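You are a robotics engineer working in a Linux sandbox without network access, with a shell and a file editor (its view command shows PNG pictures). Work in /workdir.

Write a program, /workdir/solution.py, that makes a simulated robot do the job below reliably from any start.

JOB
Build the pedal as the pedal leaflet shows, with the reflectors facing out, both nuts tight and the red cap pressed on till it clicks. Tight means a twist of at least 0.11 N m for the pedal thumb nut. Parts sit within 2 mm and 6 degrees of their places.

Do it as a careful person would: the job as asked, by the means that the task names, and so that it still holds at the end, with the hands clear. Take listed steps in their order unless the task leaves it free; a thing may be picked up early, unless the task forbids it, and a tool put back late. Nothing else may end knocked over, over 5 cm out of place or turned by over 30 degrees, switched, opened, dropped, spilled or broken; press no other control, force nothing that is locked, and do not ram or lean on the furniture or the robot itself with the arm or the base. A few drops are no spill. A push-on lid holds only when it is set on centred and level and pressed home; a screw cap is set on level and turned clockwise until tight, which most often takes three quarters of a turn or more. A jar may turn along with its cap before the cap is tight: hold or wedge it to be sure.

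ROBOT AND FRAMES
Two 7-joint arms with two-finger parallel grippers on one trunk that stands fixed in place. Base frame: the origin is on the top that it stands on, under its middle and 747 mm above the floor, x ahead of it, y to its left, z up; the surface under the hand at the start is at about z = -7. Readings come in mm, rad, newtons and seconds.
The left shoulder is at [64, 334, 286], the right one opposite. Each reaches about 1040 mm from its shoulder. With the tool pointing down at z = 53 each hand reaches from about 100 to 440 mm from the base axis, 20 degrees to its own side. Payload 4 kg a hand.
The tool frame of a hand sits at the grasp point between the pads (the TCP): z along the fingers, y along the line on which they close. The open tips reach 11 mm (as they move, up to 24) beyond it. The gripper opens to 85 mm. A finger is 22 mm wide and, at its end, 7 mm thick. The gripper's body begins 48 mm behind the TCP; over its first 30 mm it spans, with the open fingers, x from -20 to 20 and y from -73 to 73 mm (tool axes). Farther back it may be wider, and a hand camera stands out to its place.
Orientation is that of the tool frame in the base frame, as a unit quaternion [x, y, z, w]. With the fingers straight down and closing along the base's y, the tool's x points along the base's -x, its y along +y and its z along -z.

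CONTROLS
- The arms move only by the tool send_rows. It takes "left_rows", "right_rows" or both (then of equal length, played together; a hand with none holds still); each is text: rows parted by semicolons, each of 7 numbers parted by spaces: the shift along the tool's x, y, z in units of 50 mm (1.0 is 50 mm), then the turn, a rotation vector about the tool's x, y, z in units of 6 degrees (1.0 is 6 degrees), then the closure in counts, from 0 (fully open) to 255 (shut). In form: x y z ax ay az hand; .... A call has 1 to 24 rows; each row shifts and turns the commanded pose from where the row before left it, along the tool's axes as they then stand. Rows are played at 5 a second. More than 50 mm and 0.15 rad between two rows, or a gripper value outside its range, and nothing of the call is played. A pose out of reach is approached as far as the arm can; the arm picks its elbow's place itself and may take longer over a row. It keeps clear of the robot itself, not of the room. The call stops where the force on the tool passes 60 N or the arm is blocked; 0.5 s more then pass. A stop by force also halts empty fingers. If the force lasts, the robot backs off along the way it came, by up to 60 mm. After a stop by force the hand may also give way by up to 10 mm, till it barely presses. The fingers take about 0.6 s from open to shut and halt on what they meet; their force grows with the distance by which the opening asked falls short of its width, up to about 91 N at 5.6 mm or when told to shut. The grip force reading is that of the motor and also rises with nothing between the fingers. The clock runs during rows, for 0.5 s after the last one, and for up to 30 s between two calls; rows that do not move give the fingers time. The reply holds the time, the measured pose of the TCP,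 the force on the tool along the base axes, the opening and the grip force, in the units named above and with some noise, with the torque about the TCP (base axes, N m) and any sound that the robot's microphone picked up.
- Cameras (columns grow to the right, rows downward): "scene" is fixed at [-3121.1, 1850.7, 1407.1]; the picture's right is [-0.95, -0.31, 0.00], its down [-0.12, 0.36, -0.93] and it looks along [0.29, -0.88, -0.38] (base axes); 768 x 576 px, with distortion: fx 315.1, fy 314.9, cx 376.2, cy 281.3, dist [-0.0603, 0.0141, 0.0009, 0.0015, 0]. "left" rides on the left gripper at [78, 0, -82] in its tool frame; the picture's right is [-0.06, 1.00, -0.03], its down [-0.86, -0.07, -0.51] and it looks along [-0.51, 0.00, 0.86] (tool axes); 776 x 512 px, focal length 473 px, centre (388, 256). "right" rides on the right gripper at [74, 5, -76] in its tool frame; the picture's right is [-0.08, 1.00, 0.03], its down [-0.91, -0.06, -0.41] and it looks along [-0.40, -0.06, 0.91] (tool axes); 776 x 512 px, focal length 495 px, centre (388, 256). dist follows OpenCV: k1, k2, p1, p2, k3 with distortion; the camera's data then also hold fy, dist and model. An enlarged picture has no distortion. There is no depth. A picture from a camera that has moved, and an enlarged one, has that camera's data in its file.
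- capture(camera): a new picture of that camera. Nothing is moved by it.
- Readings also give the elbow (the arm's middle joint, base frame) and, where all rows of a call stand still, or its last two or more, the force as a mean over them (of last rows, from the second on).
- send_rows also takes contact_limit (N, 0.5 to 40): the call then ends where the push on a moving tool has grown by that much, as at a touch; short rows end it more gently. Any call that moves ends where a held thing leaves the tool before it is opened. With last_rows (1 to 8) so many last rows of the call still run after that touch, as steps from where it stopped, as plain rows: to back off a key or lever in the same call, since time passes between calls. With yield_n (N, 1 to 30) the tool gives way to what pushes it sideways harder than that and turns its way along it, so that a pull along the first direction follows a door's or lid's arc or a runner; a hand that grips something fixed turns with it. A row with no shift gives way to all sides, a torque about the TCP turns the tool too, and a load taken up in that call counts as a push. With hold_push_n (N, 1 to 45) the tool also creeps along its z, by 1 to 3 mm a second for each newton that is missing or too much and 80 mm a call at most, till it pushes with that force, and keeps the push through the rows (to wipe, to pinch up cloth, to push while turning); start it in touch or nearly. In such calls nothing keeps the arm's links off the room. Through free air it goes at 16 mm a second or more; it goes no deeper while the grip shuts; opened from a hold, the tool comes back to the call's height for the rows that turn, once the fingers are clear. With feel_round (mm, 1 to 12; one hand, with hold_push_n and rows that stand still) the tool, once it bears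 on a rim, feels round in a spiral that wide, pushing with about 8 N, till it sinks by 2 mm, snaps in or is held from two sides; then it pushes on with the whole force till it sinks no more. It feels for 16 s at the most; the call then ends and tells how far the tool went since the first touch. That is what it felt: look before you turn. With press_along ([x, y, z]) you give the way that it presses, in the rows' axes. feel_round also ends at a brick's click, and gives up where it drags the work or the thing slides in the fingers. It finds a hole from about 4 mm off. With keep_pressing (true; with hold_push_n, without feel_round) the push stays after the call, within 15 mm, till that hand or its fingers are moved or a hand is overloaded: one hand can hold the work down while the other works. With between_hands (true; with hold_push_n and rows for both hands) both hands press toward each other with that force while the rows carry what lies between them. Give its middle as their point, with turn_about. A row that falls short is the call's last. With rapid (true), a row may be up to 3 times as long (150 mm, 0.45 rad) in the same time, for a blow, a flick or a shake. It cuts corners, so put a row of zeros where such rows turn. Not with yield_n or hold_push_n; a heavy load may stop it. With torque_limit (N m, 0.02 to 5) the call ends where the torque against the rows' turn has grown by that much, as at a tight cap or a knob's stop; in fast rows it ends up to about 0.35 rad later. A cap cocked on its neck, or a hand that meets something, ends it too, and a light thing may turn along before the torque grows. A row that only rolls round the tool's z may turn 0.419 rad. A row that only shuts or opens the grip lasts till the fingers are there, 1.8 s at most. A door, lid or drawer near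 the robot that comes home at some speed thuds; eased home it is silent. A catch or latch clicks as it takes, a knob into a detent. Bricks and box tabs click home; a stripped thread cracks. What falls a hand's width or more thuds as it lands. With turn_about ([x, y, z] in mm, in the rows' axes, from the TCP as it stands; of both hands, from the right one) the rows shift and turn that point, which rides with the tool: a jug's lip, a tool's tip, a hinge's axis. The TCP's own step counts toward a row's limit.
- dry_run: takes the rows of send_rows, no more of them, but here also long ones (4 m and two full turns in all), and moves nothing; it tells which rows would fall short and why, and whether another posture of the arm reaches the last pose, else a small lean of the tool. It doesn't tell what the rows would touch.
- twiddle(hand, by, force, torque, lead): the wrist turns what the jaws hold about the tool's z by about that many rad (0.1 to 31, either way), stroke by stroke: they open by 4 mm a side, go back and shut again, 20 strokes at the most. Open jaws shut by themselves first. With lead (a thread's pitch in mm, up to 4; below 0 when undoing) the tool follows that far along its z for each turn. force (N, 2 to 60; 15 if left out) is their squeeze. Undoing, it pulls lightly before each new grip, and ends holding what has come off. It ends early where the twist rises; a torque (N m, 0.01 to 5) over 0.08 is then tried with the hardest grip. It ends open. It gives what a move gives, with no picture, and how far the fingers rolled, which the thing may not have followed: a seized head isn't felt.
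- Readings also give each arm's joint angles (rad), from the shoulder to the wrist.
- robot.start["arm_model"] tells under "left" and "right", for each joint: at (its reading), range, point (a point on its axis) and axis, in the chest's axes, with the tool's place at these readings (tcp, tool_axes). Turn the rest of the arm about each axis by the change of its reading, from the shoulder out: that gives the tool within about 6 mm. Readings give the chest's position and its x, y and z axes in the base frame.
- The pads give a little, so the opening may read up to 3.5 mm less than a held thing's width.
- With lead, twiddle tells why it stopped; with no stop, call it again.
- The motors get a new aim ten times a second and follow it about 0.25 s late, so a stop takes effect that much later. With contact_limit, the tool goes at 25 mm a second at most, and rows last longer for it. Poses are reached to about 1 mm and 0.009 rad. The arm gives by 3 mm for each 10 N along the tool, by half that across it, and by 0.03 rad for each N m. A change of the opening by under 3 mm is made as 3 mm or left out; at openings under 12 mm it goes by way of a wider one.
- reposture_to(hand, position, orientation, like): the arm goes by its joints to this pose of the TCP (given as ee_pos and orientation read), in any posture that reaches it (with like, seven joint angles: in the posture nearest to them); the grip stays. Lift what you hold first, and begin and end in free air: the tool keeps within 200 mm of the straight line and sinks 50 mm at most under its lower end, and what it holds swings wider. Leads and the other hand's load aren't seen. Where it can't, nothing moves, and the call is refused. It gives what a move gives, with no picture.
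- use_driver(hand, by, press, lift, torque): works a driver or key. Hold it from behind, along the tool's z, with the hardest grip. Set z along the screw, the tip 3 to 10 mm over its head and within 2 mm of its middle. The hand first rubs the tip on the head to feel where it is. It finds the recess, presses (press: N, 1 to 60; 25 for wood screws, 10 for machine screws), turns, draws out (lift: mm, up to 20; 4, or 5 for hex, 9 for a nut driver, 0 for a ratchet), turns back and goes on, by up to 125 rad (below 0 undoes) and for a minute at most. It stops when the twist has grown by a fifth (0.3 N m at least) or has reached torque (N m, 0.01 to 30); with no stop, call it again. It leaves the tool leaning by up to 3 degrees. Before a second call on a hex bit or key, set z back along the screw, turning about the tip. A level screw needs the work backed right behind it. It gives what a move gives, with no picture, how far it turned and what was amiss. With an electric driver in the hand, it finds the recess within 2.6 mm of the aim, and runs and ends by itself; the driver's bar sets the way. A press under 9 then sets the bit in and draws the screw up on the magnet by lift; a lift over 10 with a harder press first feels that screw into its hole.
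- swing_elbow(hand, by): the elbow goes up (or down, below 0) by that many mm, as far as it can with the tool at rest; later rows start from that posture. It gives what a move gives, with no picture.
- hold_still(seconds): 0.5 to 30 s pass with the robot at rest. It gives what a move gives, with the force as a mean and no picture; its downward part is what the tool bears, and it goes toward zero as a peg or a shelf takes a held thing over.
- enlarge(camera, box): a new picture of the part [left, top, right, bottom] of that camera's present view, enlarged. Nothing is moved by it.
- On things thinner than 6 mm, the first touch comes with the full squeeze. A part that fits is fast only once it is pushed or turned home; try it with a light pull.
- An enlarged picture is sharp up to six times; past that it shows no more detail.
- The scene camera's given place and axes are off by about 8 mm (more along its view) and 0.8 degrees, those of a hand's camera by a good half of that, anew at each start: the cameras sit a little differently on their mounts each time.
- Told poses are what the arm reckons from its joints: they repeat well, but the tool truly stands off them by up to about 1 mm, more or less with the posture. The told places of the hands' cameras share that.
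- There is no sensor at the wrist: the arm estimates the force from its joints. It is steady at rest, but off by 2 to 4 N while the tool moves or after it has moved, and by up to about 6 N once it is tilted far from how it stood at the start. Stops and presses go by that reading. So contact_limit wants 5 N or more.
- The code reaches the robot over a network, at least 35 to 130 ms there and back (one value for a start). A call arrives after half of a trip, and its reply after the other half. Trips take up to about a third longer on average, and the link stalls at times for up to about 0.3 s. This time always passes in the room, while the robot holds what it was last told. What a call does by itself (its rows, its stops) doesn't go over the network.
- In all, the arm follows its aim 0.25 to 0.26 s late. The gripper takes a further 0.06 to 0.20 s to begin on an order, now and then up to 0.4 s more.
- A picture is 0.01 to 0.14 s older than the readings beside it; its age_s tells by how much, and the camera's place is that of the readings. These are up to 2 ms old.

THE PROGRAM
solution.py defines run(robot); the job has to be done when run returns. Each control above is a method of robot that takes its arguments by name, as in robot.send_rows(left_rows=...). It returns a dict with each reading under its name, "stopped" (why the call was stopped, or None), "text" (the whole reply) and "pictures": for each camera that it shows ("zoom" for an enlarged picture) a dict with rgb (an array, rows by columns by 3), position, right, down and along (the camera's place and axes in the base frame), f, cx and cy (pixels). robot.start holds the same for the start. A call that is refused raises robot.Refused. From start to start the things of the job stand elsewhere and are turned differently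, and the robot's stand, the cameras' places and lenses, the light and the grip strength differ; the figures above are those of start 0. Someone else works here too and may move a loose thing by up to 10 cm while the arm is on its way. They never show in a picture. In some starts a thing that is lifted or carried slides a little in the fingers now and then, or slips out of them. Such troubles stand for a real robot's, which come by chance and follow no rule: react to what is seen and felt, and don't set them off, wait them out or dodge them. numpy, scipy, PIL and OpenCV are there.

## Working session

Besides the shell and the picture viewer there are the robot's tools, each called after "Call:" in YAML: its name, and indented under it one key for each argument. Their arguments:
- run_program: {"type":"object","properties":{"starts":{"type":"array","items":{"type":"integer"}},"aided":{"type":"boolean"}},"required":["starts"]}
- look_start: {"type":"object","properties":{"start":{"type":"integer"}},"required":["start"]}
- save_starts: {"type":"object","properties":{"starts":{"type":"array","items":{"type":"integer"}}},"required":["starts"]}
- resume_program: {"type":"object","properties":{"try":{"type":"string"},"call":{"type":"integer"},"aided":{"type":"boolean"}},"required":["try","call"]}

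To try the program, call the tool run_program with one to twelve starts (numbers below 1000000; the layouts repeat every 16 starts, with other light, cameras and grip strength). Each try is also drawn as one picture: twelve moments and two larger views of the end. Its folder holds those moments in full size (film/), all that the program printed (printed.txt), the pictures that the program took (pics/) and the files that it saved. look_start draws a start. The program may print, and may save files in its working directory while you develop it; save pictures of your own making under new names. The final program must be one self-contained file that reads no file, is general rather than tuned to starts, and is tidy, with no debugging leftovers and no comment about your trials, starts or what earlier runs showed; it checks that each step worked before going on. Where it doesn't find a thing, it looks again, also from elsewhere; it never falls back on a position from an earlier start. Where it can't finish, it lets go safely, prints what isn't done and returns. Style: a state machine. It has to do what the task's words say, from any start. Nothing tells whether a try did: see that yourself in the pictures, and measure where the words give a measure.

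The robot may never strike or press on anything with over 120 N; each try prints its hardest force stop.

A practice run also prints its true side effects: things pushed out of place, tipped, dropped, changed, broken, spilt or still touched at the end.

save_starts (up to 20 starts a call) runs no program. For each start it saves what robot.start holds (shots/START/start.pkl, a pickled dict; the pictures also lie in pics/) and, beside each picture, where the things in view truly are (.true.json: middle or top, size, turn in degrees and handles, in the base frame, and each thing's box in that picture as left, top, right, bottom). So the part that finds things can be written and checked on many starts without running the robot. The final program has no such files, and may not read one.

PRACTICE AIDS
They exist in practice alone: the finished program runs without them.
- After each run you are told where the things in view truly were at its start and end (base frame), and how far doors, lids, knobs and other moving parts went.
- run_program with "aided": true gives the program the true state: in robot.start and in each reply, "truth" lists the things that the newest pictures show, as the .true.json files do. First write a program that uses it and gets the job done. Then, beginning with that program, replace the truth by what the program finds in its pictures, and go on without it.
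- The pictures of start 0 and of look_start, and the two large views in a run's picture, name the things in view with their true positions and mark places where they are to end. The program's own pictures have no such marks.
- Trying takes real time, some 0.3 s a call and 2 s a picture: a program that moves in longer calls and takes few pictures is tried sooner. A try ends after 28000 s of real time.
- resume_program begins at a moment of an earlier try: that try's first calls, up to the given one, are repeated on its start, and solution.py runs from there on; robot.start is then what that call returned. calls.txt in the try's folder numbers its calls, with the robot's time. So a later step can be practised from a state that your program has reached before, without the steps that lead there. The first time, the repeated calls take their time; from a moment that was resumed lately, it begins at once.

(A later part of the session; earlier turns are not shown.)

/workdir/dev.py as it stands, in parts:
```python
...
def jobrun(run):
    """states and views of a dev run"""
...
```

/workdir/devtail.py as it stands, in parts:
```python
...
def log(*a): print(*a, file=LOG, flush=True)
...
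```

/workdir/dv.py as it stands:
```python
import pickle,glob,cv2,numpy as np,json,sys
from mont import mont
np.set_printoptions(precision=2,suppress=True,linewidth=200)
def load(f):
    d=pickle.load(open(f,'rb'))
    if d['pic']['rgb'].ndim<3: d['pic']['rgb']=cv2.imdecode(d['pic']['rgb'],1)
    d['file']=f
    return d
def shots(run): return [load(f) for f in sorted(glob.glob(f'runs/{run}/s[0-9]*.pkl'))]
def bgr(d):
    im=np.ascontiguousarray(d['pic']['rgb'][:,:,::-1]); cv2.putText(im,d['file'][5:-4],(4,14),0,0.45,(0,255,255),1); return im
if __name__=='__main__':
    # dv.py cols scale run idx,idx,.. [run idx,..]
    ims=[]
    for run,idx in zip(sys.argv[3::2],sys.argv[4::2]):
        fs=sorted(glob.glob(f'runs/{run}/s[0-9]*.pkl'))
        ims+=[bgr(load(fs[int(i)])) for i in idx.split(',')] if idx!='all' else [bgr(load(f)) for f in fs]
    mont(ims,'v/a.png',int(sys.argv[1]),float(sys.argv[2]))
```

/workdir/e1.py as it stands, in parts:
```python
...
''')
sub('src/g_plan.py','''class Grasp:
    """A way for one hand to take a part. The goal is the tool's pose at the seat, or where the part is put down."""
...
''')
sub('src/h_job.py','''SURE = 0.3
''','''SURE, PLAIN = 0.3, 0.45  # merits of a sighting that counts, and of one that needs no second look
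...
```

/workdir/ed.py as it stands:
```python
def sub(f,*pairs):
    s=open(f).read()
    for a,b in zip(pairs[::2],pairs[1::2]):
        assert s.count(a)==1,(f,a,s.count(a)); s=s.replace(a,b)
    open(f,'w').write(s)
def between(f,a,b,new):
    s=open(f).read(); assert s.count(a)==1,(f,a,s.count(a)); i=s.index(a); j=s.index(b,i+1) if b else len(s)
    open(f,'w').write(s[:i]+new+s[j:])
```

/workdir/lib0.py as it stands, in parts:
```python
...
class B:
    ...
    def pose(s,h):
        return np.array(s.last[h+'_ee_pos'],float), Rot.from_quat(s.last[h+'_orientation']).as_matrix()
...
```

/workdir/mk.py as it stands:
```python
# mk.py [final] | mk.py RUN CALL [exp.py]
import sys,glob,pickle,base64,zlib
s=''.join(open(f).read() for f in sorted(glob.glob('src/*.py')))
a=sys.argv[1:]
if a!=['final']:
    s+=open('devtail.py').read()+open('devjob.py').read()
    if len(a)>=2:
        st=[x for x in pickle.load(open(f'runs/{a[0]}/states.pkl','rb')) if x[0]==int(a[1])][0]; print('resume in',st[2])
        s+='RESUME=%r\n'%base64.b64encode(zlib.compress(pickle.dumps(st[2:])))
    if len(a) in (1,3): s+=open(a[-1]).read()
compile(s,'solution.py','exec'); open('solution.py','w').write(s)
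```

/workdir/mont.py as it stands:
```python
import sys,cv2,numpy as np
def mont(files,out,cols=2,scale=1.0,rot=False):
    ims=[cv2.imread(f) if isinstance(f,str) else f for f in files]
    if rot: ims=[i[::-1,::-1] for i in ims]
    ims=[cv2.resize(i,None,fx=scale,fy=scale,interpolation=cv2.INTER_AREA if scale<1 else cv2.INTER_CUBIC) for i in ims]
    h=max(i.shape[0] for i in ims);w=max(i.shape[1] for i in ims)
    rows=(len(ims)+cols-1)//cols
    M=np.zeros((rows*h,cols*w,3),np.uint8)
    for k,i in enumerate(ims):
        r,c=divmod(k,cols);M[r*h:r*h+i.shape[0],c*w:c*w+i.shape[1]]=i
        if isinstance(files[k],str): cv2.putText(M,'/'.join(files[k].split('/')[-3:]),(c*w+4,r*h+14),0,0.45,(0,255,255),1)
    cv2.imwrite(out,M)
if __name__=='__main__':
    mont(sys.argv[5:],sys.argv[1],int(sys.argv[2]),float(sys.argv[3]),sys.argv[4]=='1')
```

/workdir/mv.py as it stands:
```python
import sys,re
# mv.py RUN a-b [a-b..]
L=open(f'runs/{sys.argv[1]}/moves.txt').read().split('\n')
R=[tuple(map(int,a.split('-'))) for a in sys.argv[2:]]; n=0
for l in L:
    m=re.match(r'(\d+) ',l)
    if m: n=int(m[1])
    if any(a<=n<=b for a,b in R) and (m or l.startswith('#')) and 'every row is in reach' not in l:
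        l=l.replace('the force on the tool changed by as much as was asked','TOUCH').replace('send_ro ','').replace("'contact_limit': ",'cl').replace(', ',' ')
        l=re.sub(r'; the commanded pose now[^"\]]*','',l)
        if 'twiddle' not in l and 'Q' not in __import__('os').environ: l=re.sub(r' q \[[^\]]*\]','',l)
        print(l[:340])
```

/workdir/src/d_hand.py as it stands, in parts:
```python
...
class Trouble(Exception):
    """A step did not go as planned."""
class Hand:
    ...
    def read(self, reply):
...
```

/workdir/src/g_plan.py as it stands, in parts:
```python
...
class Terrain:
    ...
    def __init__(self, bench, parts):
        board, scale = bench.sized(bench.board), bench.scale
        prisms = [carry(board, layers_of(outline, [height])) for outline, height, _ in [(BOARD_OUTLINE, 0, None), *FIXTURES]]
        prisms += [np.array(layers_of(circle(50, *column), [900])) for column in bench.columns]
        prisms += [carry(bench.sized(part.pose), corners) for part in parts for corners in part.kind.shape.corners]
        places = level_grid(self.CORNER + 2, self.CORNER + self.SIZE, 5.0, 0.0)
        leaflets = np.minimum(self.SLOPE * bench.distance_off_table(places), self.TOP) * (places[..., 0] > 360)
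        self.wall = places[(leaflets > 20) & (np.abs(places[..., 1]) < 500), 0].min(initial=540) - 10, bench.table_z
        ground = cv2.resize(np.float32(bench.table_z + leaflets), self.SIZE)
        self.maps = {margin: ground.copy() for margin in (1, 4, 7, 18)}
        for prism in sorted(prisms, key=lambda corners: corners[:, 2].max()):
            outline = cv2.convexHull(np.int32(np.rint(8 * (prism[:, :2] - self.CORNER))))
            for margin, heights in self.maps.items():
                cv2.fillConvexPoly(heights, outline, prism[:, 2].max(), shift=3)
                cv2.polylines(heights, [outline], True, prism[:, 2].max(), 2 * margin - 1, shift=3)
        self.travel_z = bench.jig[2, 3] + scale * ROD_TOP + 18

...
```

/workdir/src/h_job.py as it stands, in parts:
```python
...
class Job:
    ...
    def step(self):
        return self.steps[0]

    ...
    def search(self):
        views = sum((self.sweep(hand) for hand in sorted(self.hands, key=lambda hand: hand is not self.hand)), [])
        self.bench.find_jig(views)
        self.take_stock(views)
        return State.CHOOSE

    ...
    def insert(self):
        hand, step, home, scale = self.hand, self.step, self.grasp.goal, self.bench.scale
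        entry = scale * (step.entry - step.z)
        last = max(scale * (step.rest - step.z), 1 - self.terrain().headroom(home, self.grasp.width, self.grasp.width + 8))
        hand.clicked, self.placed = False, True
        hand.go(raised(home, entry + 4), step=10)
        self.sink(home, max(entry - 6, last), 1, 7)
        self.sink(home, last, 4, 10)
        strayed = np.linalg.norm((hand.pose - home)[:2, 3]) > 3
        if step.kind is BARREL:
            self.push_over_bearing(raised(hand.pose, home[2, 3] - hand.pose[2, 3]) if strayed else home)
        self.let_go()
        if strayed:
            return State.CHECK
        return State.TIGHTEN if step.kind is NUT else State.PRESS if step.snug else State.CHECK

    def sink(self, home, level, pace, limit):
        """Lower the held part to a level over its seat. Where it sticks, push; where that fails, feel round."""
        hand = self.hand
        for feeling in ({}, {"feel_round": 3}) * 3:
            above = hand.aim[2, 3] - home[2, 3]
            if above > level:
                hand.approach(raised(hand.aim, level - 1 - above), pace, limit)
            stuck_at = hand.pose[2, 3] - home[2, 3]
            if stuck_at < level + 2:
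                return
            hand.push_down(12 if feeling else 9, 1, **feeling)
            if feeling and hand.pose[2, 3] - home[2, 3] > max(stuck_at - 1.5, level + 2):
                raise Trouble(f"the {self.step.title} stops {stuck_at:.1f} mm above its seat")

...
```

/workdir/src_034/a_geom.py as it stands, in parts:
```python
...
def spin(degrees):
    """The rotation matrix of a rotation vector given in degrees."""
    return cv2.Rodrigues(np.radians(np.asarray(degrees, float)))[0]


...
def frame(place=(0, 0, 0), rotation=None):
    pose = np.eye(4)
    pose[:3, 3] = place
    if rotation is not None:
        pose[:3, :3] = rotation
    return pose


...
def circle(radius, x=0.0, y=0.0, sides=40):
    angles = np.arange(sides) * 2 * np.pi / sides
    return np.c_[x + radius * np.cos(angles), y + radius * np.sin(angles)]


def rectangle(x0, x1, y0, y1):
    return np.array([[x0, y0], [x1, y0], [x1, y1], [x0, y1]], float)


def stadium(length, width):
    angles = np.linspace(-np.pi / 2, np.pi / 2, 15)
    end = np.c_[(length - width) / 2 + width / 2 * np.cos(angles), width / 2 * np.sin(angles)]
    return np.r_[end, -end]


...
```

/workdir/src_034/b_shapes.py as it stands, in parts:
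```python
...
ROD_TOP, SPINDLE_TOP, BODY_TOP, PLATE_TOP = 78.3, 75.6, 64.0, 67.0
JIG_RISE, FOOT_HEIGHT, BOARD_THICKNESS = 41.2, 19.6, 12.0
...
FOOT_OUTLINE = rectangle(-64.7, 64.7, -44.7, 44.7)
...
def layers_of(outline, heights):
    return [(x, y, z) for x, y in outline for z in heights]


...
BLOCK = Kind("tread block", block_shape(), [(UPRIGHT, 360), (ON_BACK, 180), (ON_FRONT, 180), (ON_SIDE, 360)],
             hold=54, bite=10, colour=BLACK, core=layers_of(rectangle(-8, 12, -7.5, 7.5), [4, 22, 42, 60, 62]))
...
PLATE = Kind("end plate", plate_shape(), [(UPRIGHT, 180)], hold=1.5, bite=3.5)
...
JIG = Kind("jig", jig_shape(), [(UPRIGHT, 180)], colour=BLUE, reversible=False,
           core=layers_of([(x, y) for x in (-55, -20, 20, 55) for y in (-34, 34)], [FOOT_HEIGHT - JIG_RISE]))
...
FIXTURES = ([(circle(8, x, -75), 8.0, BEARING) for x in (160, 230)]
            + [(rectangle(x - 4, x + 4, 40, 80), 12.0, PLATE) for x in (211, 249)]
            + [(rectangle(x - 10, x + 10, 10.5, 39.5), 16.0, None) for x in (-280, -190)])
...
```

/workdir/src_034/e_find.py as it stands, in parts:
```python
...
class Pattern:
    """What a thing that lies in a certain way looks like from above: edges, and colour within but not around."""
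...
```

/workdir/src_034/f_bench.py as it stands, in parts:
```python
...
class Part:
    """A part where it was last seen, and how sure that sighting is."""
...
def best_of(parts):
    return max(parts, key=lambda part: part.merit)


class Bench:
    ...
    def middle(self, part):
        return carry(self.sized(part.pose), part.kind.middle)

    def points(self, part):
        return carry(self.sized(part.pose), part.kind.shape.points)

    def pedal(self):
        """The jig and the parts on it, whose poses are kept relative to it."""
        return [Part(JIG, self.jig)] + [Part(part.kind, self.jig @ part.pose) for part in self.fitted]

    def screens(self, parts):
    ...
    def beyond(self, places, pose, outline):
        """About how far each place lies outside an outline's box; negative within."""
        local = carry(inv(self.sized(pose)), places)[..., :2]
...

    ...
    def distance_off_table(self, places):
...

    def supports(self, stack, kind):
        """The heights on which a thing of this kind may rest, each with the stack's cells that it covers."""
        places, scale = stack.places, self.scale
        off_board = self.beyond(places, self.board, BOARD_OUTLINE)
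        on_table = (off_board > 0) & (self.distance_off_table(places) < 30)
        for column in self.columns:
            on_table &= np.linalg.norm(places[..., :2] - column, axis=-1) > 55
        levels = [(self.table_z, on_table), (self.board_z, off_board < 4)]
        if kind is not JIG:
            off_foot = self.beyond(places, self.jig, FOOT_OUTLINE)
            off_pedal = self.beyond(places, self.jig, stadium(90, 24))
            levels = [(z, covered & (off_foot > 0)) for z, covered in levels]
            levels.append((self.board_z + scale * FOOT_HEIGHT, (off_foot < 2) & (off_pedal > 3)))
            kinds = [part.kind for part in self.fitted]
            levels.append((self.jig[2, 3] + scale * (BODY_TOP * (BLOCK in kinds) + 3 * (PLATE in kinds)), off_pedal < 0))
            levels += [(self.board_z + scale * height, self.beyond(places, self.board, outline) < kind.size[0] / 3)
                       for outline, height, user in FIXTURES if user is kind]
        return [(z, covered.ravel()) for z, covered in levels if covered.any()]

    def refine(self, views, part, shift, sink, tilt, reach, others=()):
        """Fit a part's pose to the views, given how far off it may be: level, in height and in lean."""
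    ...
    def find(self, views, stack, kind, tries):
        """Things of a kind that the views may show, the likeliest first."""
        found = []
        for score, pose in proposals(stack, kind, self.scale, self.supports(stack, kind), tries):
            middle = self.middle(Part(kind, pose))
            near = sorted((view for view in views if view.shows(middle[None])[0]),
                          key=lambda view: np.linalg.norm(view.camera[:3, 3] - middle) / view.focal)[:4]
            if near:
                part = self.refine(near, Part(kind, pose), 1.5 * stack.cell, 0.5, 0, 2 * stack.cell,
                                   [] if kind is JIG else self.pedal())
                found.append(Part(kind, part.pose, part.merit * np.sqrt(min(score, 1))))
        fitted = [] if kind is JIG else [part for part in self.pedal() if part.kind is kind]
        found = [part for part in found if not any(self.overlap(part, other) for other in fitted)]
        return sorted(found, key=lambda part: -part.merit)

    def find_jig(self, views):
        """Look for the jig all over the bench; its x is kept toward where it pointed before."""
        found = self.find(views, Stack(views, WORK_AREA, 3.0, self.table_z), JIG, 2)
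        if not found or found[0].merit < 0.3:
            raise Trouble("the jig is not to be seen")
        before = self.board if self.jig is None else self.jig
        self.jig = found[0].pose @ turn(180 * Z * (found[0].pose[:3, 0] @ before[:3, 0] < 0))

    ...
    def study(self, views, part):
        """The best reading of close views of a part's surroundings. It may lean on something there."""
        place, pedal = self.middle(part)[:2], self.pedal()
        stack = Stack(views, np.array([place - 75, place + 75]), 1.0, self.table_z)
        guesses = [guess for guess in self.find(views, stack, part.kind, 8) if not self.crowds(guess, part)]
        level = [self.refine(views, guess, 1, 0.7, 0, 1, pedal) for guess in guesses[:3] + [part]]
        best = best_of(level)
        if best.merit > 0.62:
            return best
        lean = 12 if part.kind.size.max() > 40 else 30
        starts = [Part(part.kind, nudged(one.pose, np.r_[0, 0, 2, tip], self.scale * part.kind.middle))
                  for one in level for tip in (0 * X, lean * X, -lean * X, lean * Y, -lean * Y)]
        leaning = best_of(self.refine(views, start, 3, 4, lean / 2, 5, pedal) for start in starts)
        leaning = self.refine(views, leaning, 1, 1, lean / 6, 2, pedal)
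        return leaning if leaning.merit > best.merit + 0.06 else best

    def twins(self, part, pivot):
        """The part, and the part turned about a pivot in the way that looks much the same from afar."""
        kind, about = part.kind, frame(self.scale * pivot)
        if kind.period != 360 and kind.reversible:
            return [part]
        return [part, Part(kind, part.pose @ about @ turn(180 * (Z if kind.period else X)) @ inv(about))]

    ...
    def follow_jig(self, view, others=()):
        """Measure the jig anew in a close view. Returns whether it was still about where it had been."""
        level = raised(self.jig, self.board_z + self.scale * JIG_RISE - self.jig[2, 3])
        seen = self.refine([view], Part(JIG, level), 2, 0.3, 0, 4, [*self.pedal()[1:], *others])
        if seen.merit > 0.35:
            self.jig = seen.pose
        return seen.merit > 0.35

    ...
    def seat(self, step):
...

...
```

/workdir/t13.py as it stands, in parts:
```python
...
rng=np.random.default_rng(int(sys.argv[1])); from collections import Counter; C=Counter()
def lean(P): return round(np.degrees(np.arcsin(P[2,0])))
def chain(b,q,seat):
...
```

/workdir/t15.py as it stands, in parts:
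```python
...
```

```bash
cd /workdir && python3 mv.py 036_start52 345-376 424-433 | cut -c1-200; grep -n "second reflector call 353" -A12 runs/036_start52/log.txt | cut -c1-190;  python3 dv.py 3 0.6 036_start52 85,86,87,104,105,106
```

```text
345 t593 l 10 232  [292.4 -49.8 161.8] F [2.1 1.3 0.0] g 11.5 18.5 
# SET_DOWN
346 enlarge pic 84
348 t598 l 16 232  [327.7 42.9 202.5] F [1.0 0.6 -1.8] g 11.5 19.0 
349 t603 l 24 232 {cl8} [327.5 44.1 81.7] F [0.8 0.8 1.6] g 11.5 19.0 
350 t604 l 2 232 {cl8} [327.5 43.7 71.2] F [0.6 -0.3 2.0] g 11.5 19.2 
351 t606 l 6 232 {cl5} [327.7 43.9 68.7] F [0.0 1.4 5.6] g 11.5 18.7 
352 t607 l 1 196  [327.5 44.1 68.6] F [0.8 -0.3 0.6] g 19.5 0.1 
353 t610 l 8 196  [327.4 43.6 160.9] F [1.1 1.0 -0.7] g 19.5 0.0 
# CHOOSE
# PICK
355 t614 l 19 196  [141.1 634.1 330.2] F [0.2 -1.0 0.1] g 19.5 0.1 
356 t619 repostu l 1   [141.1 634.1 329.9] F [1.7 1.0 0.3] g 19.5 0.0 
358 t624 r 20 184  [315.2 23.5 161.6] F [-1.3 -0.2 -0.2] g 23.7 0.0 
359 enlarge pic 85
360 t626 r 4 184  [315.9 22.6 110.9] F [0.2 0.9 0.1] g 23.7 0.0 
361 enlarge pic 86
362 t628 r 8 184 {cl8} [316.4 22.3 73.2] F [0.3 0.0 -0.4] g 23.7 0.1 
363 t630 r 1 232  [316.3 22.1 72.7] F [0.0 -0.2 -0.2] g 11.5 20.4 
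364 t632 r 10 232  [314.9 22.3 206.6] F [-0.8 0.5 -1.2] g 11.5 19.8 
# CARRY
366 t634 r 6 232  [211.5 -28.5 206.0] F [0.4 0.8 0.4] g 11.5 20.2 
367 enlarge pic 87
# INSERT
368 t636 r 4 232  [211.9 -28.6 180.4] F [0.2 -0.3 0.4] g 11.5 19.9 
369 t639 r 12 232 {cl7} [212.8 -27.8 173.7] F [-0.3 0.7 2.6] g 11.5 20.0 ["stopped in row 11 (right hand): TOUCH"]
370 t640 r 5 232 {'hold_push_n': 9 'press_along': [0.0013900180702349127 -0.001438018694243025 0.9999979999739994]} [212.9 -27.3 172.3] F [1.2 0.2 8.6] g 11.5 20.1 
371 t642 r 2 232  [212.3 -28.3 173.2] F [0.9 1.1 2.6] g 11.5 20.5 
372 t643 r 4 232 {cl7} [212.7 -27.8 173.3] F [0.8 0.7 1.7] g 11.5 20.1 ["stopped in row 4 (right hand): TOUCH"]
373 t658 r 5 232 {'hold_push_n': 12 'press_along': [0.0013900180702349127 -0.001438018694243025 0.9999979999739994] 'feel_round': 3} [210.2 -23.8 130.2] F [0.2 1.4 3.9] g 11.5 19.9 ['the right tool we
374 t660 r 1 196  [210.2 -23.7 130.8] F [0.4 0.7 0.2] g 19.5 0.0 
375 t662 r 4 196  [210.1 -23.7 161.9] F [0.5 0.8 0.7] g 19.5 0.1 
# CHECK
424 t730 l 11 232  [261.2 32.2 163.7] F [2.0 -0.7 -0.3] g 11.5 19.1 
# SET_DOWN
425 enlarge pic 106
427 t736 l 24 232  [301.4 38.4 187.7] F [0.5 0.5 -0.6] g 11.5 18.7 
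428 t740 l 16 232  [328.0 42.8 202.8] F [1.2 1.0 -0.9] g 11.5 19.4 
429 t745 l 24 232 {cl8} [328.8 42.4 82.4] F [0.7 -0.2 1.1] g 11.5 19.5 
430 t746 l 2 232 {cl8} [328.7 42.4 72.3] F [-0.2 1.0 -0.2] g 11.5 19.1 
431 t748 l 5 232 {cl5} [328.7 42.2 68.9] F [-0.1 1.0 3.5] g 11.5 19.5 
432 t749 l 1 196  [328.8 42.8 67.3] F [0.3 0.8 1.8] g 19.5 0.1 
433 t751 l 8 196  [327.9 43.0 162.6] F [-0.4 1.8 0.5] g 19.5 0.0 
# CHOOSE
# PICK
138:CHOOSE second reflector call 353 t610
139:PICK second reflector call 353 t610
140-    plan right [315.67  23.66  73.39] head60 pitch0 w11.5 open24 cost0 seat pur11.0
141-    confirm #85 0.0s reflector m0.83 [315.55  22.09   4.84] yaw59.3 tilt[0. 0.] | err[ 0.6 -0.9 -0.1] yaw60 tilt0 moved[-0.1 -1.6 -0. ]
142-CARRY second reflector call 364 t632
143-    follow_jig #87 0.0s jig m0.65 [209.66 -67.5   44.89] yaw-92.6 tilt[-0. -0.] | err[ 0.7 -1.5 -0.1] yaw-93 tilt0 sz-0.002
144-    find_in_hand #87 0.0s reflector m0.67 d[-0.12 -0.88  0.95] r[-0.01 -0.04  0.11] | err[ 0.4 -1.8 -1.6] yaw89 tilt1 sz-0.005
145-    follow_block #87 0.0s m0.63 [-27.44   0.07  -0.  ] yaw-179.3 tilt[-0.  0.] | err[ 1.  -1.1  0.9] yaw87 tilt0
146-INSERT second reflector call 367 t634
147-CHECK second reflector call 375 t662
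148-    follow_jig #88 0.0s jig m0.57 [209.71 -67.44  44.88] yaw-92.7 tilt[-0. -0.] | err[ 0.7 -1.4 -0.1] yaw-93 tilt0 sz-0.001
149-    find_on_jig #88 0.4s second reflector m0.00 [ 0.03 -0.07  0.11] yaw-0.0 tilt[-0.1  0.2] | err[ 4.4 74.9  1. ] yaw-93 tilt0
150-    follow_jig #89 0.0s jig m0.56 [209.86 -67.28  44.88] yaw-92.4 tilt[-0.  0.] | err[ 0.9 -1.3 -0.2] yaw-93 tilt0 sz-0.002
151-    find_on_jig #89 0.4s second reflector m0.00 [0.   0.11 0.29] yaw-0.6 tilt[-0.2 -0.4] | err[ 4.5 75.   1.2] yaw-93 tilt0
```

View /workdir/v/a.png

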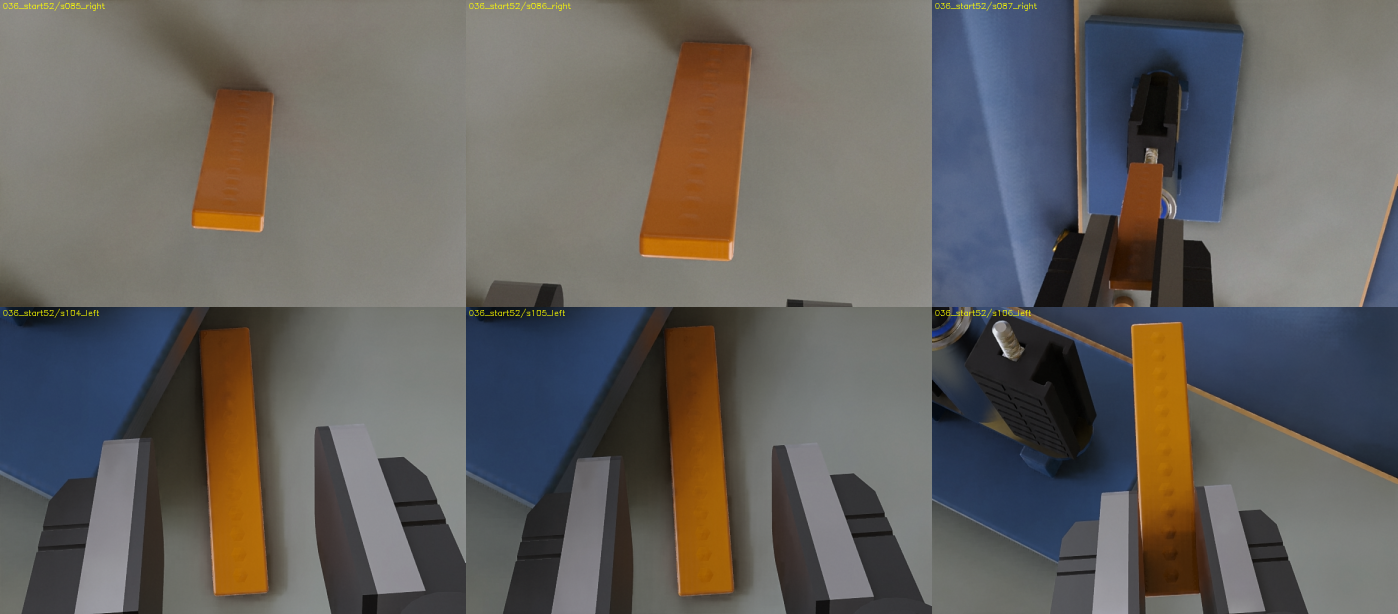

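```bash
cd /workdir && cat > st2.py <<'E'
import re,glob,sys,collections
N=collections.Counter()
for r in sorted(glob.glob('runs/0*')):
    if int(r[5:8])<int(sys.argv[1]): continue
    try: L=open(r+'/log.txt').read().split('\n'); M={int(l.split()[0]):l for l in open(r+'/moves.txt') if re.match(r'\d+ t\d',l)}
    except FileNotFoundError: continue
    st=[(i,m[1],m[2],int(m[3])) for i,l in enumerate(L) for m in [re.match(r'([A-Z_]+) (.*) call (\d+) t(\d+)',l)] if m]
    for k,(i,s,t,c) in enumerate(st[:-3]):
        if s!='INSERT': continue
        N[t.split()[-1]]+=1
        C=[M[n] for n in range(c+1,st[k+1][3]+1) if n in M]
        if not any('feel_round' in l or "push_n': 9" in l for l in C): continue
        z=lambda l: float(re.search(r'\[(-?[\d.]+), (-?[\d.]+), (-?[\d.]+)\] F',l)[3])
        z0=z(C[0])-4; out=[]
        for l in C[1:]:
            if 'feel_round' in l: w=re.search(r'touch: (\[[^\]]*\])',l); out.append('FEEL%s@%.0f'%(w[1].replace(' ','') if w else '',z(l)-z0))
            elif "push_n': 9" in l: out.append('push@%.0f'%(z(l)-z0))
            elif 'changed by as much' in l: out.append('t@%.0f'%(z(l)-z0))
        print(r[5:],t,' '.join(out[:14]),[l[5:50] for l in L[i:st[k+3][0]] if '>>' in l and 'is home' not in l][:1] or '')
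print(N)
E
python3 st2.py 25
```

```text
025_start0 end plate t@-2 FEEL[0.6,0.0,-13.3]@-16 
026_start7 first reflector t@-0 FEEL[-0.9,0.2,-41.9]@-43 
026_start7 first thumb nut t@0 FEEL[-0.7,-0.4,-5.5]@-6 
029_start21 end plate t@-0 FEEL[0.3,1.0,-10.5]@-11 
029_start21 second thumb nut t@-1 FEEL[-0.4,0.2,-7.4]@-8 
029_start22 first tread block t@-3 FEEL[-0.2,-0.4,0.0]@-78 
029_start22 red cap t@0 FEEL[1.0,1.4,-7.9]@-7 
029_start26 first tread block t@-72 FEEL[-0.3,-5.0,-0.2]@-80 
029_start26 red cap t@-1 FEEL[0.2,1.2,-1.0]@-9 
030_start27 second tread block t@-72 FEEL[1.2,3.2,-0.1]@-72 
030_start27 second reflector t@-0 FEEL[-0.5,-1.0,-39.3]@-40 
030_start27 red cap t@1 FEEL[-1.6,-0.4,-7.7]@-7 
030_start29 end plate t@1 FEEL[-0.2,2.6,-13.7]@-12 
030_start30 first tread block t@-71 FEEL[0.3,0.6,0.0]@-71 ['insert: the first tread block stops 2.6 mm ab']
031_start34 first tread block t@-2 FEEL[0.4,-1.1,-0.1]@-74 
031_start43 first tread block t@-1 FEEL[-0.6,-1.2,0.2]@-74 
031_start43 first reflector t@-0 FEEL[0.7,-2.9,-41.4]@-42 
031_start43 second reflector t@-0 FEEL[0.5,-1.4,-42.2]@-43 
031_start45 second tread block t@-2 FEEL[-0.8,0.5,-0.2]@-77 
031_start46 first tread block t@-1 FEEL[0.6,0.7,-0.1]@-74 
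031_start46 second tread block t@-1 FEEL[-0.5,-0.7,-72.4]@-73 
032_start37 lower bearing t@-2 FEEL[1.0,2.5,-63.9]@-66 
032_start40 first tread block t@-1 FEEL[-0.9,0.9,-72.2]@-73 
032_start40 second tread block t@-1 FEEL[-0.3,0.1,-72.2]@-74 
034_start16 second thumb nut t@-1 FEEL[0.6,-5.3,-11.3]@-12 ['tighten: the fingers met something beside the']
034_start17 first tread block t@-0 FEEL[-0.5,0.1,0.0]@-73 
034_start17 first reflector t@-4 FEEL[-1.8,0.1,-2.5]@-7 t@-27 FEEL[0.7,-1.2,-17.3]@-46 
034_start17 second reflector t@-2 FEEL[0.3,-1.5,0.2]@-42 ['check: the second reflector stands 1.8 mm hig']
034_start20 first reflector t@-1 FEEL[0.1,-1.2,-44.5]@-46 
034_start49 first thumb nut t@-1 FEEL[-6.0,-2.1,-0.1]@-6 FEEL[-6.2,1.4,0.0]@-6 ['tighten: the fingers met something beside the']
036_start16 second thumb nut t@-0 push@-1 t@-1 FEEL[8.4,-7.8,-12.6]@-13 ['check: the second thumb nut is not on the jig']
036_start20 second reflector t@-2 push@-3 t@-2 FEEL[1.1,-1.3,-43.4]@-46 
036_start48 second tread block t@-1 push@-6 
036_start49 first thumb nut t@-1 push@-6 
036_start49 second thumb nut t@-1 push@-1 t@-1 FEEL[-1.7,1.7,-5.8]@-7 
036_start52 second reflector t@-3 push@-4 t@-3 FEEL[-2.9,3.7,-42.5]@-46 ['check: the second reflector is not on the jig']
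036_start52 second thumb nut t@1 push@1 t@1 FEEL[-0.7,-0.1,-7.9]@-7 
Counter({'bearing': 74, 'block': 70, 'reflector': 65, 'nut': 57, 'barrel': 36, 'plate': 31, 'cap': 28})
```

```bash
cd /workdir && cat > e2.py <<'E'
from ed import *
sub('src/f_bench.py','''    def pedal(self):
        """The jig and the parts on it, whose poses are kept relative to it."""
        return [Part(JIG, self.jig)] + [Part(part.kind, self.jig @ part.pose) for part in self.fitted]
''','''    def fitted_on(self, jig):
        return [Part(part.kind, jig @ part.pose) for part in self.fitted]

    def pedal(self):
        """The jig and the parts on it, whose poses are kept relative to it."""
        return [Part(JIG, self.jig), *self.fitted_on(self.jig)]
''','''[] if kind is JIG else self.pedal())
                found''','''self.fitted_on(pose) if kind is JIG else self.pedal())
                found''','''self.table_z), JIG, 2)
        if not found or found[0].merit < 0.3:''','''self.table_z), JIG, 6)
        if not found or found[0].merit < 0.25:''','[*self.pedal()[1:], *others]','[*self.fitted_on(self.jig), *others]',
'''        best = best_of(level)
        if best.merit > 0.62:
            return best
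        lean = 12 if part.kind.size.max() > 40 else 30
''','''        small = part.kind.size.max() < 40
        if small:
            rolled = best_of(self.refine(views, guess, 2, 0.7, 0, 3, pedal) for guess in self.rolled(best_of(level)))
            level.append(self.refine(views, rolled, 1, 0.7, 0, 1, pedal))
        best = best_of(level)
        if best.merit > 0.62:
            return best
        lean = 30 if small else 12
''','''    def twins(self, part, pivot):''','''    def rolled(self, part):
        """The part in all the ways in which it could lie where it is."""
        spot = [*self.middle(part)[:2], self.points(part)[:, 2].min()]
        for way, period in part.kind.ways:
            lying = Pattern(part.kind, way, period, self.scale).pose
            yield from (Part(part.kind, frame(spot, spin(yaw * Z)) @ lying) for yaw in range(0, period or 1, 30))

    def twins(self, part, pivot):''')
sub('src/g_plan.py','''        prisms += [np.array(layers_of(circle(50, *column), [900])) for column in bench.columns]
''','''        prisms += [np.array(layers_of(outline + column, [height])) for column in bench.columns
                   for outline, height in ((circle(50), 900), (rectangle(-56, 56, -56, 56), 0))]
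''')
sub('src/h_job.py','''        self.sink(home, max(entry - 6, last), 1, 7)
        self.sink(home, last, 4, 10)
        strayed = np.linalg.norm((hand.pose - home)[:2, 3]) > 3
''','''        self.sink(home, max(entry - 6, last), leeway=2, pace=1, limit=7)
        self.sink(home, last, leeway=3.5, pace=4, limit=10)
        strayed = np.linalg.norm((hand.pose - home)[:2, 3]) > 3.5
        if strayed and not step.snug:
            raise Trouble(f"the {step.title} went down beside its seat")
''','def sink(self, home, level, pace, limit):','def sink(self, home, level, leeway, pace, limit):',
'if stuck_at < level + 2:','if stuck_at < level + leeway:','max(stuck_at - 1.5, level + 2)','max(stuck_at - 1.5, level + leeway)')
E
python3 e2.py && python3 t15.py | cut -c1-14,75-200 && cat > t14.py <<'E'
exec(open('dev.py').read())
S,at,view=jobrun('036_start16')
for a in (57,76,87):
    j=at(a); b=j.bench; t=time.time(); p=b.study([view(i,j) for i in (a,a+1)],j.part); print(p.merit,p.pose[:3,2],time.time()-t)
s=open('t13.py').read(); hands=j.hands; exec(s[s.index('def lean'):s.index('S,at')])
for h in hands: h.barred=[]
b.loose.remove(j.part); print(chain(b,p,b.seat(j.step)))
E
python3 t14.py
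```

```text
032_start37 1 0.49', 0), ('0.15', 22), ('0.06', 93), ('0.04', 115)]
032_start38 0 ('0.55', 0), ('0.07', 245), ('0.05', 231), ('0.03', 200)]
032_start40 1 '0.55', 0), ('0.13', 23), ('0.06', 207), ('0.03', 125)]
032_start40 6 '0.42', 0), ('0.10', 215), ('0.09', 24), ('0.03', 113)]
034_start16 9 ('0.48', 0), ('0.20', 173), ('0.16', 142), ('0.03', 135)]
034_start20 9 '0.51', 0), ('0.15', 23), ('0.11', 202), ('0.03', 138)]
034_start20 9 '0.50', 0), ('0.15', 22), ('0.10', 212), ('0.10', 121)]
036_start16 9 ('0.48', 0), ('0.16', 172), ('0.15', 180), ('0.12', 126)]
036_start52 5 '0.45', 1), ('0.11', 21), ('0.09', 205), ('0.03', 111)]
036_start52 6 '0.44', 0), ('0.12', 21), ('0.10', 208), ('0.08', 117)]
0.7824219034608776 [-1.   -0.03  0.  ] 2.1075305938720703
0.7776020638587199 [-1.   -0.03  0.  ] 1.9706335067749023
0.7934205901508035 [-1.   -0.03  0.  ] 1.9841647148132324
(2, '10.9s SET_ L2/-20 w18 p5 c9>-90/-20 | SET_ R89/-38 w18 p7 c10>-59/52')
```

```bash
cd /workdir && cat > e3.py <<'E'
from ed import *
sub('src/f_bench.py','''JIG, 6)
        if not found or found[0].merit < 0.25:''','''JIG, 4)
        if not found or found[0].merit < 0.3:''')
between('src/f_bench.py','''        on_table = (off_board > 0)''','''        return [(z, covered.ravel())''','''        if kind is JIG:
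            return [(self.board_z, off_board.ravel() < 0)]
        on_table = (off_board > 0) & (self.distance_off_table(places) < 30)
        for column in self.columns:
            on_table &= np.linalg.norm(places[..., :2] - column, axis=-1) > 55
        off_foot = self.beyond(places, self.jig, FOOT_OUTLINE)
        off_pedal = self.beyond(places, self.jig, stadium(90, 24))
        kinds = [part.kind for part in self.fitted]
        levels = [(self.table_z, on_table & (off_foot > 0)),
                  (self.board_z, (off_board < 4) & (off_foot > 0)),
                  (self.board_z + scale * FOOT_HEIGHT, (off_foot < 2) & (off_pedal > 3)),
                  (self.jig[2, 3] + scale * (BODY_TOP * (BLOCK in kinds) + 3 * (PLATE in kinds)), off_pedal < 0)]
        levels += [(self.board_z + scale * height, self.beyond(places, self.board, outline) < kind.size[0] / 3)
                   for outline, height, user in FIXTURES if user is kind]
''')
E
python3 e3.py && python3 t15.py | cut -c1-130; cat stress.py; python3 mk.py stress.py
```

```text
032_start37 1 [('0.71', 3), ('0.53', 21), ('0.47', 51), ('0.46', 25)] [('0.49', 0), ('0.18', 25), ('0.15', 22), ('0.09', 47)]
032_start38 0 [('0.74', 1), ('0.46', 26), ('0.45', 25), ('0.44', 22)] [('0.55', 0), ('0.19', 25), ('0.17', 27), ('0.08', 20)]
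032_start40 1 [('0.78', 0), ('0.54', 21), ('0.47', 24), ('0.46', 15)] [('0.55', 0), ('0.20', 26), ('0.18', 14), ('0.13', 23)]
032_start40 6 [('0.58', 0), ('0.53', 24), ('0.46', 27), ('0.45', 30)] [('0.42', 0), ('0.09', 24), ('0.05', 31), ('0.04', 29)]
034_start16 9 [('0.57', 1), ('0.51', 26), ('0.43', 28), ('0.41', 45)] [('0.48', 0), ('0.14', 27), ('0.08', 30), ('0.06', 45)]
034_start20 9 [('0.61', 2), ('0.56', 24), ('0.46', 28), ('0.44', 27)] [('0.51', 0), ('0.15', 23), ('0.10', 26), ('0.08', 30)]
034_start20 9 [('0.57', 1), ('0.55', 24), ('0.45', 28), ('0.45', 27)] [('0.50', 0), ('0.15', 22), ('0.09', 27), ('0.09', 29)]
036_start16 9 [('0.57', 1), ('0.50', 24), ('0.44', 28), ('0.41', 45)] [('0.48', 0), ('0.14', 23), ('0.09', 27), ('0.08', 47)]
036_start52 5 [('0.56', 21), ('0.52', 3), ('0.46', 25), ('0.44', 42)] [('0.45', 1), ('0.11', 21), ('0.07', 26), ('0.05', 36)]
036_start52 6 [('0.56', 21), ('0.52', 3), ('0.45', 27), ('0.44', 37)] [('0.44', 0), ('0.12', 21), ('0.07', 25), ('0.07', 34)]
# dev only: let go of each part early, once, to exercise the recovery
LEAFLET.insert(8, LEAFLET.pop())
DROPPED=set(); RNG=[None]
_lift=Job.lift
def lift(s):
    import inspect
    if s.held is not None and not s.placed and s.step.title not in DROPPED and inspect.stack()[1].function=='pick':
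        if RNG[0] is None: RNG[0]=np.random.default_rng(int(abs(s.bench.jig[0,3])*1000))
        DROPPED.add(s.step.title); h=s.hand; r=RNG[0]; a=h.aim
        up=raised(a,45); tip=spin(r.uniform(0,360)*Z)@X*r.uniform(0,22)
        up2=frame(up[:3,3],spin(tip)@up[:3,:3])
        h.go(up,step=15,slack=np.inf)
        if s.terrain().headroom(up2,40,roomy=True)>0: h.go(up2,slack=np.inf)
        h.open_to(s.grasp.width+10); log('  >> TEST DROP')
        h.go(up,slack=np.inf)
    _lift(s)
Job.lift=lift
def tighten(s):
    log('  >> TEST END'); return State.WITHDRAW
Job.tighten=tighten
```

Call:
run_program:
  starts: [35,37,38,39,42,44]
  aided: true

```text
start 35: the program ran to its end; ended at 1103 s after 667 calls; force stops 0; side effects: none; picture: runs/037_start35/film.png
truly, at the start (base frame, mm): rubber tread block middle [218.0, 182.0, 41.0], turned -139.0 degrees; pedal end plate middle [352.0, -229.0, 23.0], turned 112.0 degrees; pedal leaflet middle [546.0, -244.0, 123.0], turned -77.0 degrees; cassette leaflet middle [556.0, 249.0, 123.0], turned -84.0 degrees; pedal board middle [268.0, -12.0, 11.0], turned -84.0 degrees; pedal spindle in its jig middle [213.0, -18.0, 69.0], turned -84.0 degrees; bicycle bell middle [810.0, 30.0, 45.0], turned -26.0 degrees
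truly, at the end (base frame, mm): pedal bearing middle [214.0, -18.0, 110.0], turned 88.0 degrees; pedal barrel middle [214.0, -18.0, 82.0], turned 27.0 degrees; rubber tread block middle [210.0, 12.0, 82.0], turned 96.0 degrees; pedal reflector middle [210.0, 21.0, 81.0], turned 96.0 degrees; rubber tread block middle [216.0, -48.0, 82.0], turned -84.0 degrees; pedal reflector middle [217.0, -57.0, 81.0], turned 96.0 degrees; pedal end plate middle [214.0, -19.0, 115.0], turned -84.0 degrees; pedal thumb nut middle [137.0, 86.0, 4.0], turned 119.0 degrees; pedal thumb nut middle [216.0, -46.0, 128.0], turned -87.0 degrees; dust cap middle [214.0, -18.0, 124.0], turned -96.0 degrees
pick: the bearing slipped out as it was lifted
The lower bearing is home.
pick: the barrel slipped out as it was lifted
The barrel is home.
pick: the bearing slipped out as it was lifted
The upper bearing is home.
pick: the tread block slipped out as it was lifted
The first tread block is home.
pick: the tread block slipped out as it was lifted
carry: the right arm was stopped on its way: stopped in row 5 (right hand): the held thing left the tool; the commanded pose is now the measured one
check: the second tread block is not on the jig
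The second tread block is home.
pick: the reflector slipped out as it was lifted
The first reflector is home.
pick: the reflector slipped out as it was lifted
The second reflector is home.
pick: the end plate slipped out as it was lifted
The end plate is home.
pick: the red cap slipped out as it was lifted
The red cap is home.
pick: the thumb nut slipped out as it was lifted
Not done: first thumb nut, second thumb nut

start 37: the program ran to its end; ended at 1558 s after 930 calls; force stops 0; side effects: none; picture: runs/037_start37/film.png
truly, at the start (base frame, mm): rubber tread block middle [380.0, 219.0, 34.0], turned 57.0 degrees; pedal leaflet middle [505.0, -293.0, 128.0], turned -92.0 degrees; cassette leaflet middle [598.0, 221.0, 128.0], turned -93.0 degrees; pedal board middle [272.0, 8.0, 6.0], turned -93.0 degrees; pedal spindle in its jig middle [221.0, 11.0, 60.0], turned -93.0 degrees
truly, at the end (base frame, mm): pedal barrel middle [221.0, 11.0, 73.0], turned 57.0 degrees; rubber tread block middle [223.0, 39.0, 73.0], turned 87.0 degrees; pedal reflector middle [220.0, -26.0, 72.0], turned 90.0 degrees; rubber tread block middle [220.0, -18.0, 73.0], turned -91.0 degrees; pedal end plate middle [222.0, 11.0, 104.0], turned 87.0 degrees; pedal thumb nut middle [220.0, -15.0, 116.0], turned -165.0 degrees; pedal thumb nut middle [141.0, -195.0, 0.0], turned 56.0 degrees; dust cap middle [221.0, 11.0, 113.0], turned 60.0 degrees
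pick: the bearing slipped out as it was lifted
The lower bearing is home.
pick: the barrel slipped out as it was lifted
The barrel is home.
pick: the bearing slipped out as it was lifted
The upper bearing is home.
pick: the tread block slipped out as it was lifted
The first tread block is home.
pick: the tread block slipped out as it was lifted
The second tread block is home.
pick: the reflector slipped out as it was lifted
pick: the reflector slipped out as it was lifted
The first reflector is home.
pick: the reflector slipped out as it was lifted
The second reflector is home.
pick: the end plate slipped out as it was lifted
The end plate is home.
pick: the red cap slipped out as it was lifted
inspect: no red cap is where one was thought to be
The red cap is home.
pick: the thumb nut slipped out as it was lifted
pick: the thumb nut slipped out as it was lifted
Not done: first thumb nut, second thumb nut

start 38: the program ran to its end; ended at 1490 s after 886 calls; force stops 1, the hardest at 71 N; side effects: none; picture: runs/037_start38/film.png
truly, at the start (base frame, mm): rubber tread block middle [456.0, 158.0, 25.0], turned -167.0 degrees; pedal thumb nut middle [410.0, -213.0, 1.0], turned 60.0 degrees; pedal leaflet middle [545.0, -294.0, 133.0], turned -97.0 degrees; cassette leaflet middle [646.0, 187.0, 133.0], turned -97.0 degrees; pedal board middle [308.0, -6.0, 8.0], turned -97.0 degrees; bicycle bell middle [806.0, -94.0, 41.0], turned 14.0 degrees; pedal spindle in its jig middle [255.0, 0.0, 64.0], turned -97.0 degrees
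truly, at the end (base frame, mm): pedal barrel middle [255.0, 1.0, 77.0], turned 47.0 degrees; rubber tread block middle [258.0, 30.0, 77.0], turned 84.0 degrees; rubber tread block middle [251.0, -28.0, 77.0], turned -96.0 degrees; pedal end plate middle [254.0, 0.0, 109.0], turned 83.0 degrees; pedal thumb nut middle [252.0, -27.0, 122.0], turned 106.0 degrees; pedal thumb nut middle [410.0, -213.0, 1.0], turned 60.0 degrees; dust cap middle [255.0, 0.0, 118.0], turned -171.0 degrees
pick: the bearing slipped out as it was lifted
The lower bearing is home.
pick: the barrel slipped out as it was lifted
pick: the right arm can't follow the planned way
pick: the right arm can't follow the planned way
The barrel is home.
pick: the bearing slipped out as it was lifted
The upper bearing is home.
pick: the tread block slipped out as it was lifted
The first tread block is home.
pick: the tread block slipped out as it was lifted
inspect: no tread block is where one was thought to be
The second tread block is home.
pick: the reflector slipped out as it was lifted
The first reflector is home.
pick: the reflector slipped out as it was lifted
The second reflector is home.
pick: the end plate slipped out as it was lifted
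The end plate is home.
pick: the fingers met something on their way to the red cap
pick: the red cap slipped out as it was lifted
pick: the left arm can't follow the planned way
pick: the left arm can't follow the planned way
set_down: the right arm was stopped on its way: stopped in row 21 (right hand): the held thing left the tool; the commanded pose is now the measured one
check: the red cap is not on the jig
The red cap is home.
pick: the thumb nut slipped out as it was lifted
pick: the thumb nut is no longer under the fingers
Not done: first thumb nut, second thumb nut

start 39: the program ran to its end; ended at 1432 s after 865 calls; force stops 0; side effects: none; picture: runs/037_start39/film.png
truly, at the start (base frame, mm): pedal barrel middle [235.0, -81.0, 39.0], turned -139.0 degrees; rubber tread block middle [277.0, 414.0, 39.0], turned -136.0 degrees; rubber tread block middle [208.0, 386.0, 39.0], turned 40.0 degrees; pedal end plate middle [339.0, -17.0, 22.0], turned 96.0 degrees; cassette leaflet middle [612.0, 417.0, 125.0], turned -93.0 degrees; pedal leaflet middle [535.0, -153.0, 125.0], turned -101.0 degrees; pedal board middle [287.0, 203.0, 11.0], turned -93.0 degrees; pedal spindle in its jig middle [235.0, 205.0, 65.0], turned -93.0 degrees
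truly, at the end (base frame, mm): pedal bearing middle [236.0, 206.0, 51.0], turned 146.0 degrees; pedal bearing middle [235.0, 206.0, 105.0], turned 167.0 degrees; pedal barrel middle [235.0, 206.0, 78.0], turned -56.0 degrees; rubber tread block middle [235.0, 178.0, 78.0], turned -93.0 degrees; pedal reflector middle [234.0, 170.0, 77.0], turned 89.0 degrees; pedal end plate middle [235.0, 207.0, 109.0], turned 87.0 degrees; pedal thumb nut middle [114.0, 295.0, 4.0], turned -74.0 degrees; pedal thumb nut middle [234.0, 180.0, 122.0], turned 58.0 degrees; dust cap middle [236.0, 206.0, 118.0], turned -8.0 degrees
pick: the bearing slipped out as it was lifted
The lower bearing is home.
pick: the barrel slipped out as it was lifted
The barrel is home.
pick: the bearing slipped out as it was lifted
The upper bearing is home.
pick: the tread block slipped out as it was lifted
The first tread block is home.
pick: the tread block slipped out as it was lifted
The second tread block is home.
pick: the right arm can't follow the planned way
pick: the reflector slipped out as it was lifted
The first reflector is home.
pick: the reflector slipped out as it was lifted
set_down: something is in the way where the reflector was to stand
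The second reflector is home.
pick: the end plate slipped out as it was lifted
The end plate is home.
pick: the red cap slipped out as it was lifted
The red cap is home.
pick: the thumb nut slipped out as it was lifted
pick: there is no room to take the thumb nut
Not done: first thumb nut, second thumb nut

start 42: the program ran to its end; ended at 1102 s after 683 calls; force stops 0; side effects: none; picture: runs/037_start42/film.png
truly, at the start (base frame, mm): rubber tread block middle [263.0, 225.0, 34.0], turned 110.0 degrees; pedal reflector middle [305.0, 322.0, 33.0], turned 88.0 degrees; pedal reflector middle [306.0, 206.0, 33.0], turned 89.0 degrees; pedal thumb nut middle [438.0, -80.0, -2.0], turned 160.0 degrees; pedal leaflet middle [572.0, -254.0, 114.0], turned -94.0 degrees; cassette leaflet middle [595.0, 245.0, 114.0], turned -90.0 degrees; pedal board middle [280.0, 17.0, 4.0], turned -90.0 degrees; pedal spindle in its jig middle [226.0, 17.0, 62.0], turned -90.0 degrees
truly, at the end (base frame, mm): pedal bearing middle [226.0, 17.0, 104.0], turned 37.0 degrees; pedal bearing middle [225.0, 17.0, 47.0], turned 61.0 degrees; pedal barrel middle [226.0, 17.0, 75.0], turned 46.0 degrees; rubber tread block middle [225.0, -13.0, 75.0], turned -90.0 degrees; pedal reflector middle [225.0, -22.0, 74.0], turned -89.0 degrees; rubber tread block middle [226.0, 47.0, 75.0], turned 91.0 degrees; pedal reflector middle [226.0, 56.0, 74.0], turned -89.0 degrees; pedal end plate middle [226.0, 17.0, 109.0], turned 90.0 degrees; pedal thumb nut middle [438.0, -80.0, -2.0], turned 160.0 degrees; pedal thumb nut middle [226.0, -11.0, 121.0], turned 108.0 degrees; dust cap middle [226.0, 17.0, 118.0], turned -139.0 degrees
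pick: the bearing slipped out as it was lifted
The lower bearing is home.
pick: the barrel slipped out as it was lifted
inspect: no barrel is where one was thought to be
The barrel is home.
pick: the bearing slipped out as it was lifted
The upper bearing is home.
pick: the tread block slipped out as it was lifted
The first tread block is home.
pick: the tread block slipped out as it was lifted
The second tread block is home.
pick: the reflector slipped out as it was lifted
The first reflector is home.
pick: the reflector slipped out as it was lifted
The second reflector is home.
pick: the end plate slipped out as it was lifted
The end plate is home.
pick: the red cap is no longer under the fingers
pick: the red cap slipped out as it was lifted
The red cap is home.
pick: the thumb nut slipped out as it was lifted
Not done: first thumb nut, second thumb nut

start 44: the program ran to its end; ended at 727 s after 398 calls; force stops 0; side effects: none; picture: runs/037_start44/film.png
truly, at the start (base frame, mm): rubber tread block middle [99.0, 25.0, 28.0], turned 100.0 degrees; pedal leaflet middle [501.0, -310.0, 125.0], turned -90.0 degrees; cassette leaflet middle [565.0, 156.0, 125.0], turned -92.0 degrees; pedal board middle [241.0, -61.0, 11.0], turned -92.0 degrees; pedal spindle in its jig middle [188.0, -58.0, 66.0], turned -92.0 degrees; bicycle bell middle [774.0, -89.0, 46.0], turned 30.0 degrees
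truly, at the end (base frame, mm): pedal bearing middle [188.0, -58.0, 107.0], turned -150.0 degrees; pedal bearing middle [188.0, -58.0, 52.0], turned -64.0 degrees; pedal barrel middle [188.0, -58.0, 79.0], turned 16.0 degrees; rubber tread block middle [188.0, -87.0, 79.0], turned -92.0 degrees; pedal reflector middle [280.0, 223.0, 39.0], turned -99.0 degrees; rubber tread block middle [124.0, -20.0, 7.0], turned -2.0 degrees; pedal reflector middle [273.0, 122.0, 39.0], turned -89.0 degrees; pedal end plate middle [295.0, -283.0, 22.0], turned -89.0 degrees; pedal thumb nut middle [123.0, -98.0, 4.0], turned -171.0 degrees; pedal thumb nut middle [307.0, -351.0, 16.0], turned -138.0 degrees; dust cap middle [200.0, -272.0, 16.0], turned 62.0 degrees
pick: the bearing slipped out as it was lifted
The lower bearing is home.
pick: the barrel slipped out as it was lifted
The barrel is home.
pick: the bearing slipped out as it was lifted
The upper bearing is home.
pick: the tread block slipped out as it was lifted
The first tread block is home.
pick: the tread block slipped out as it was lifted
pick: there is no room to take the tread block
pick: there is no room to take the tread block
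pick: there is no room to take the tread block
pick: there is no room to take the tread block
pick: there is no room to take the tread block
pick: there is no room to take the tread block
pick: there is no room to take the tread block
pick: there is no room to take the tread block
pick: there is no room to take the tread block
pick: there is no room to take the tread block
pick: there is no room to take the tread block
pick: there is no room to take the tread block
pick: there is no room to take the tread block
pick: there is no room to take the tread block
Not done: second tread block, first reflector, second reflector, end plate, red cap, first thumb nut, second thumb nut
```

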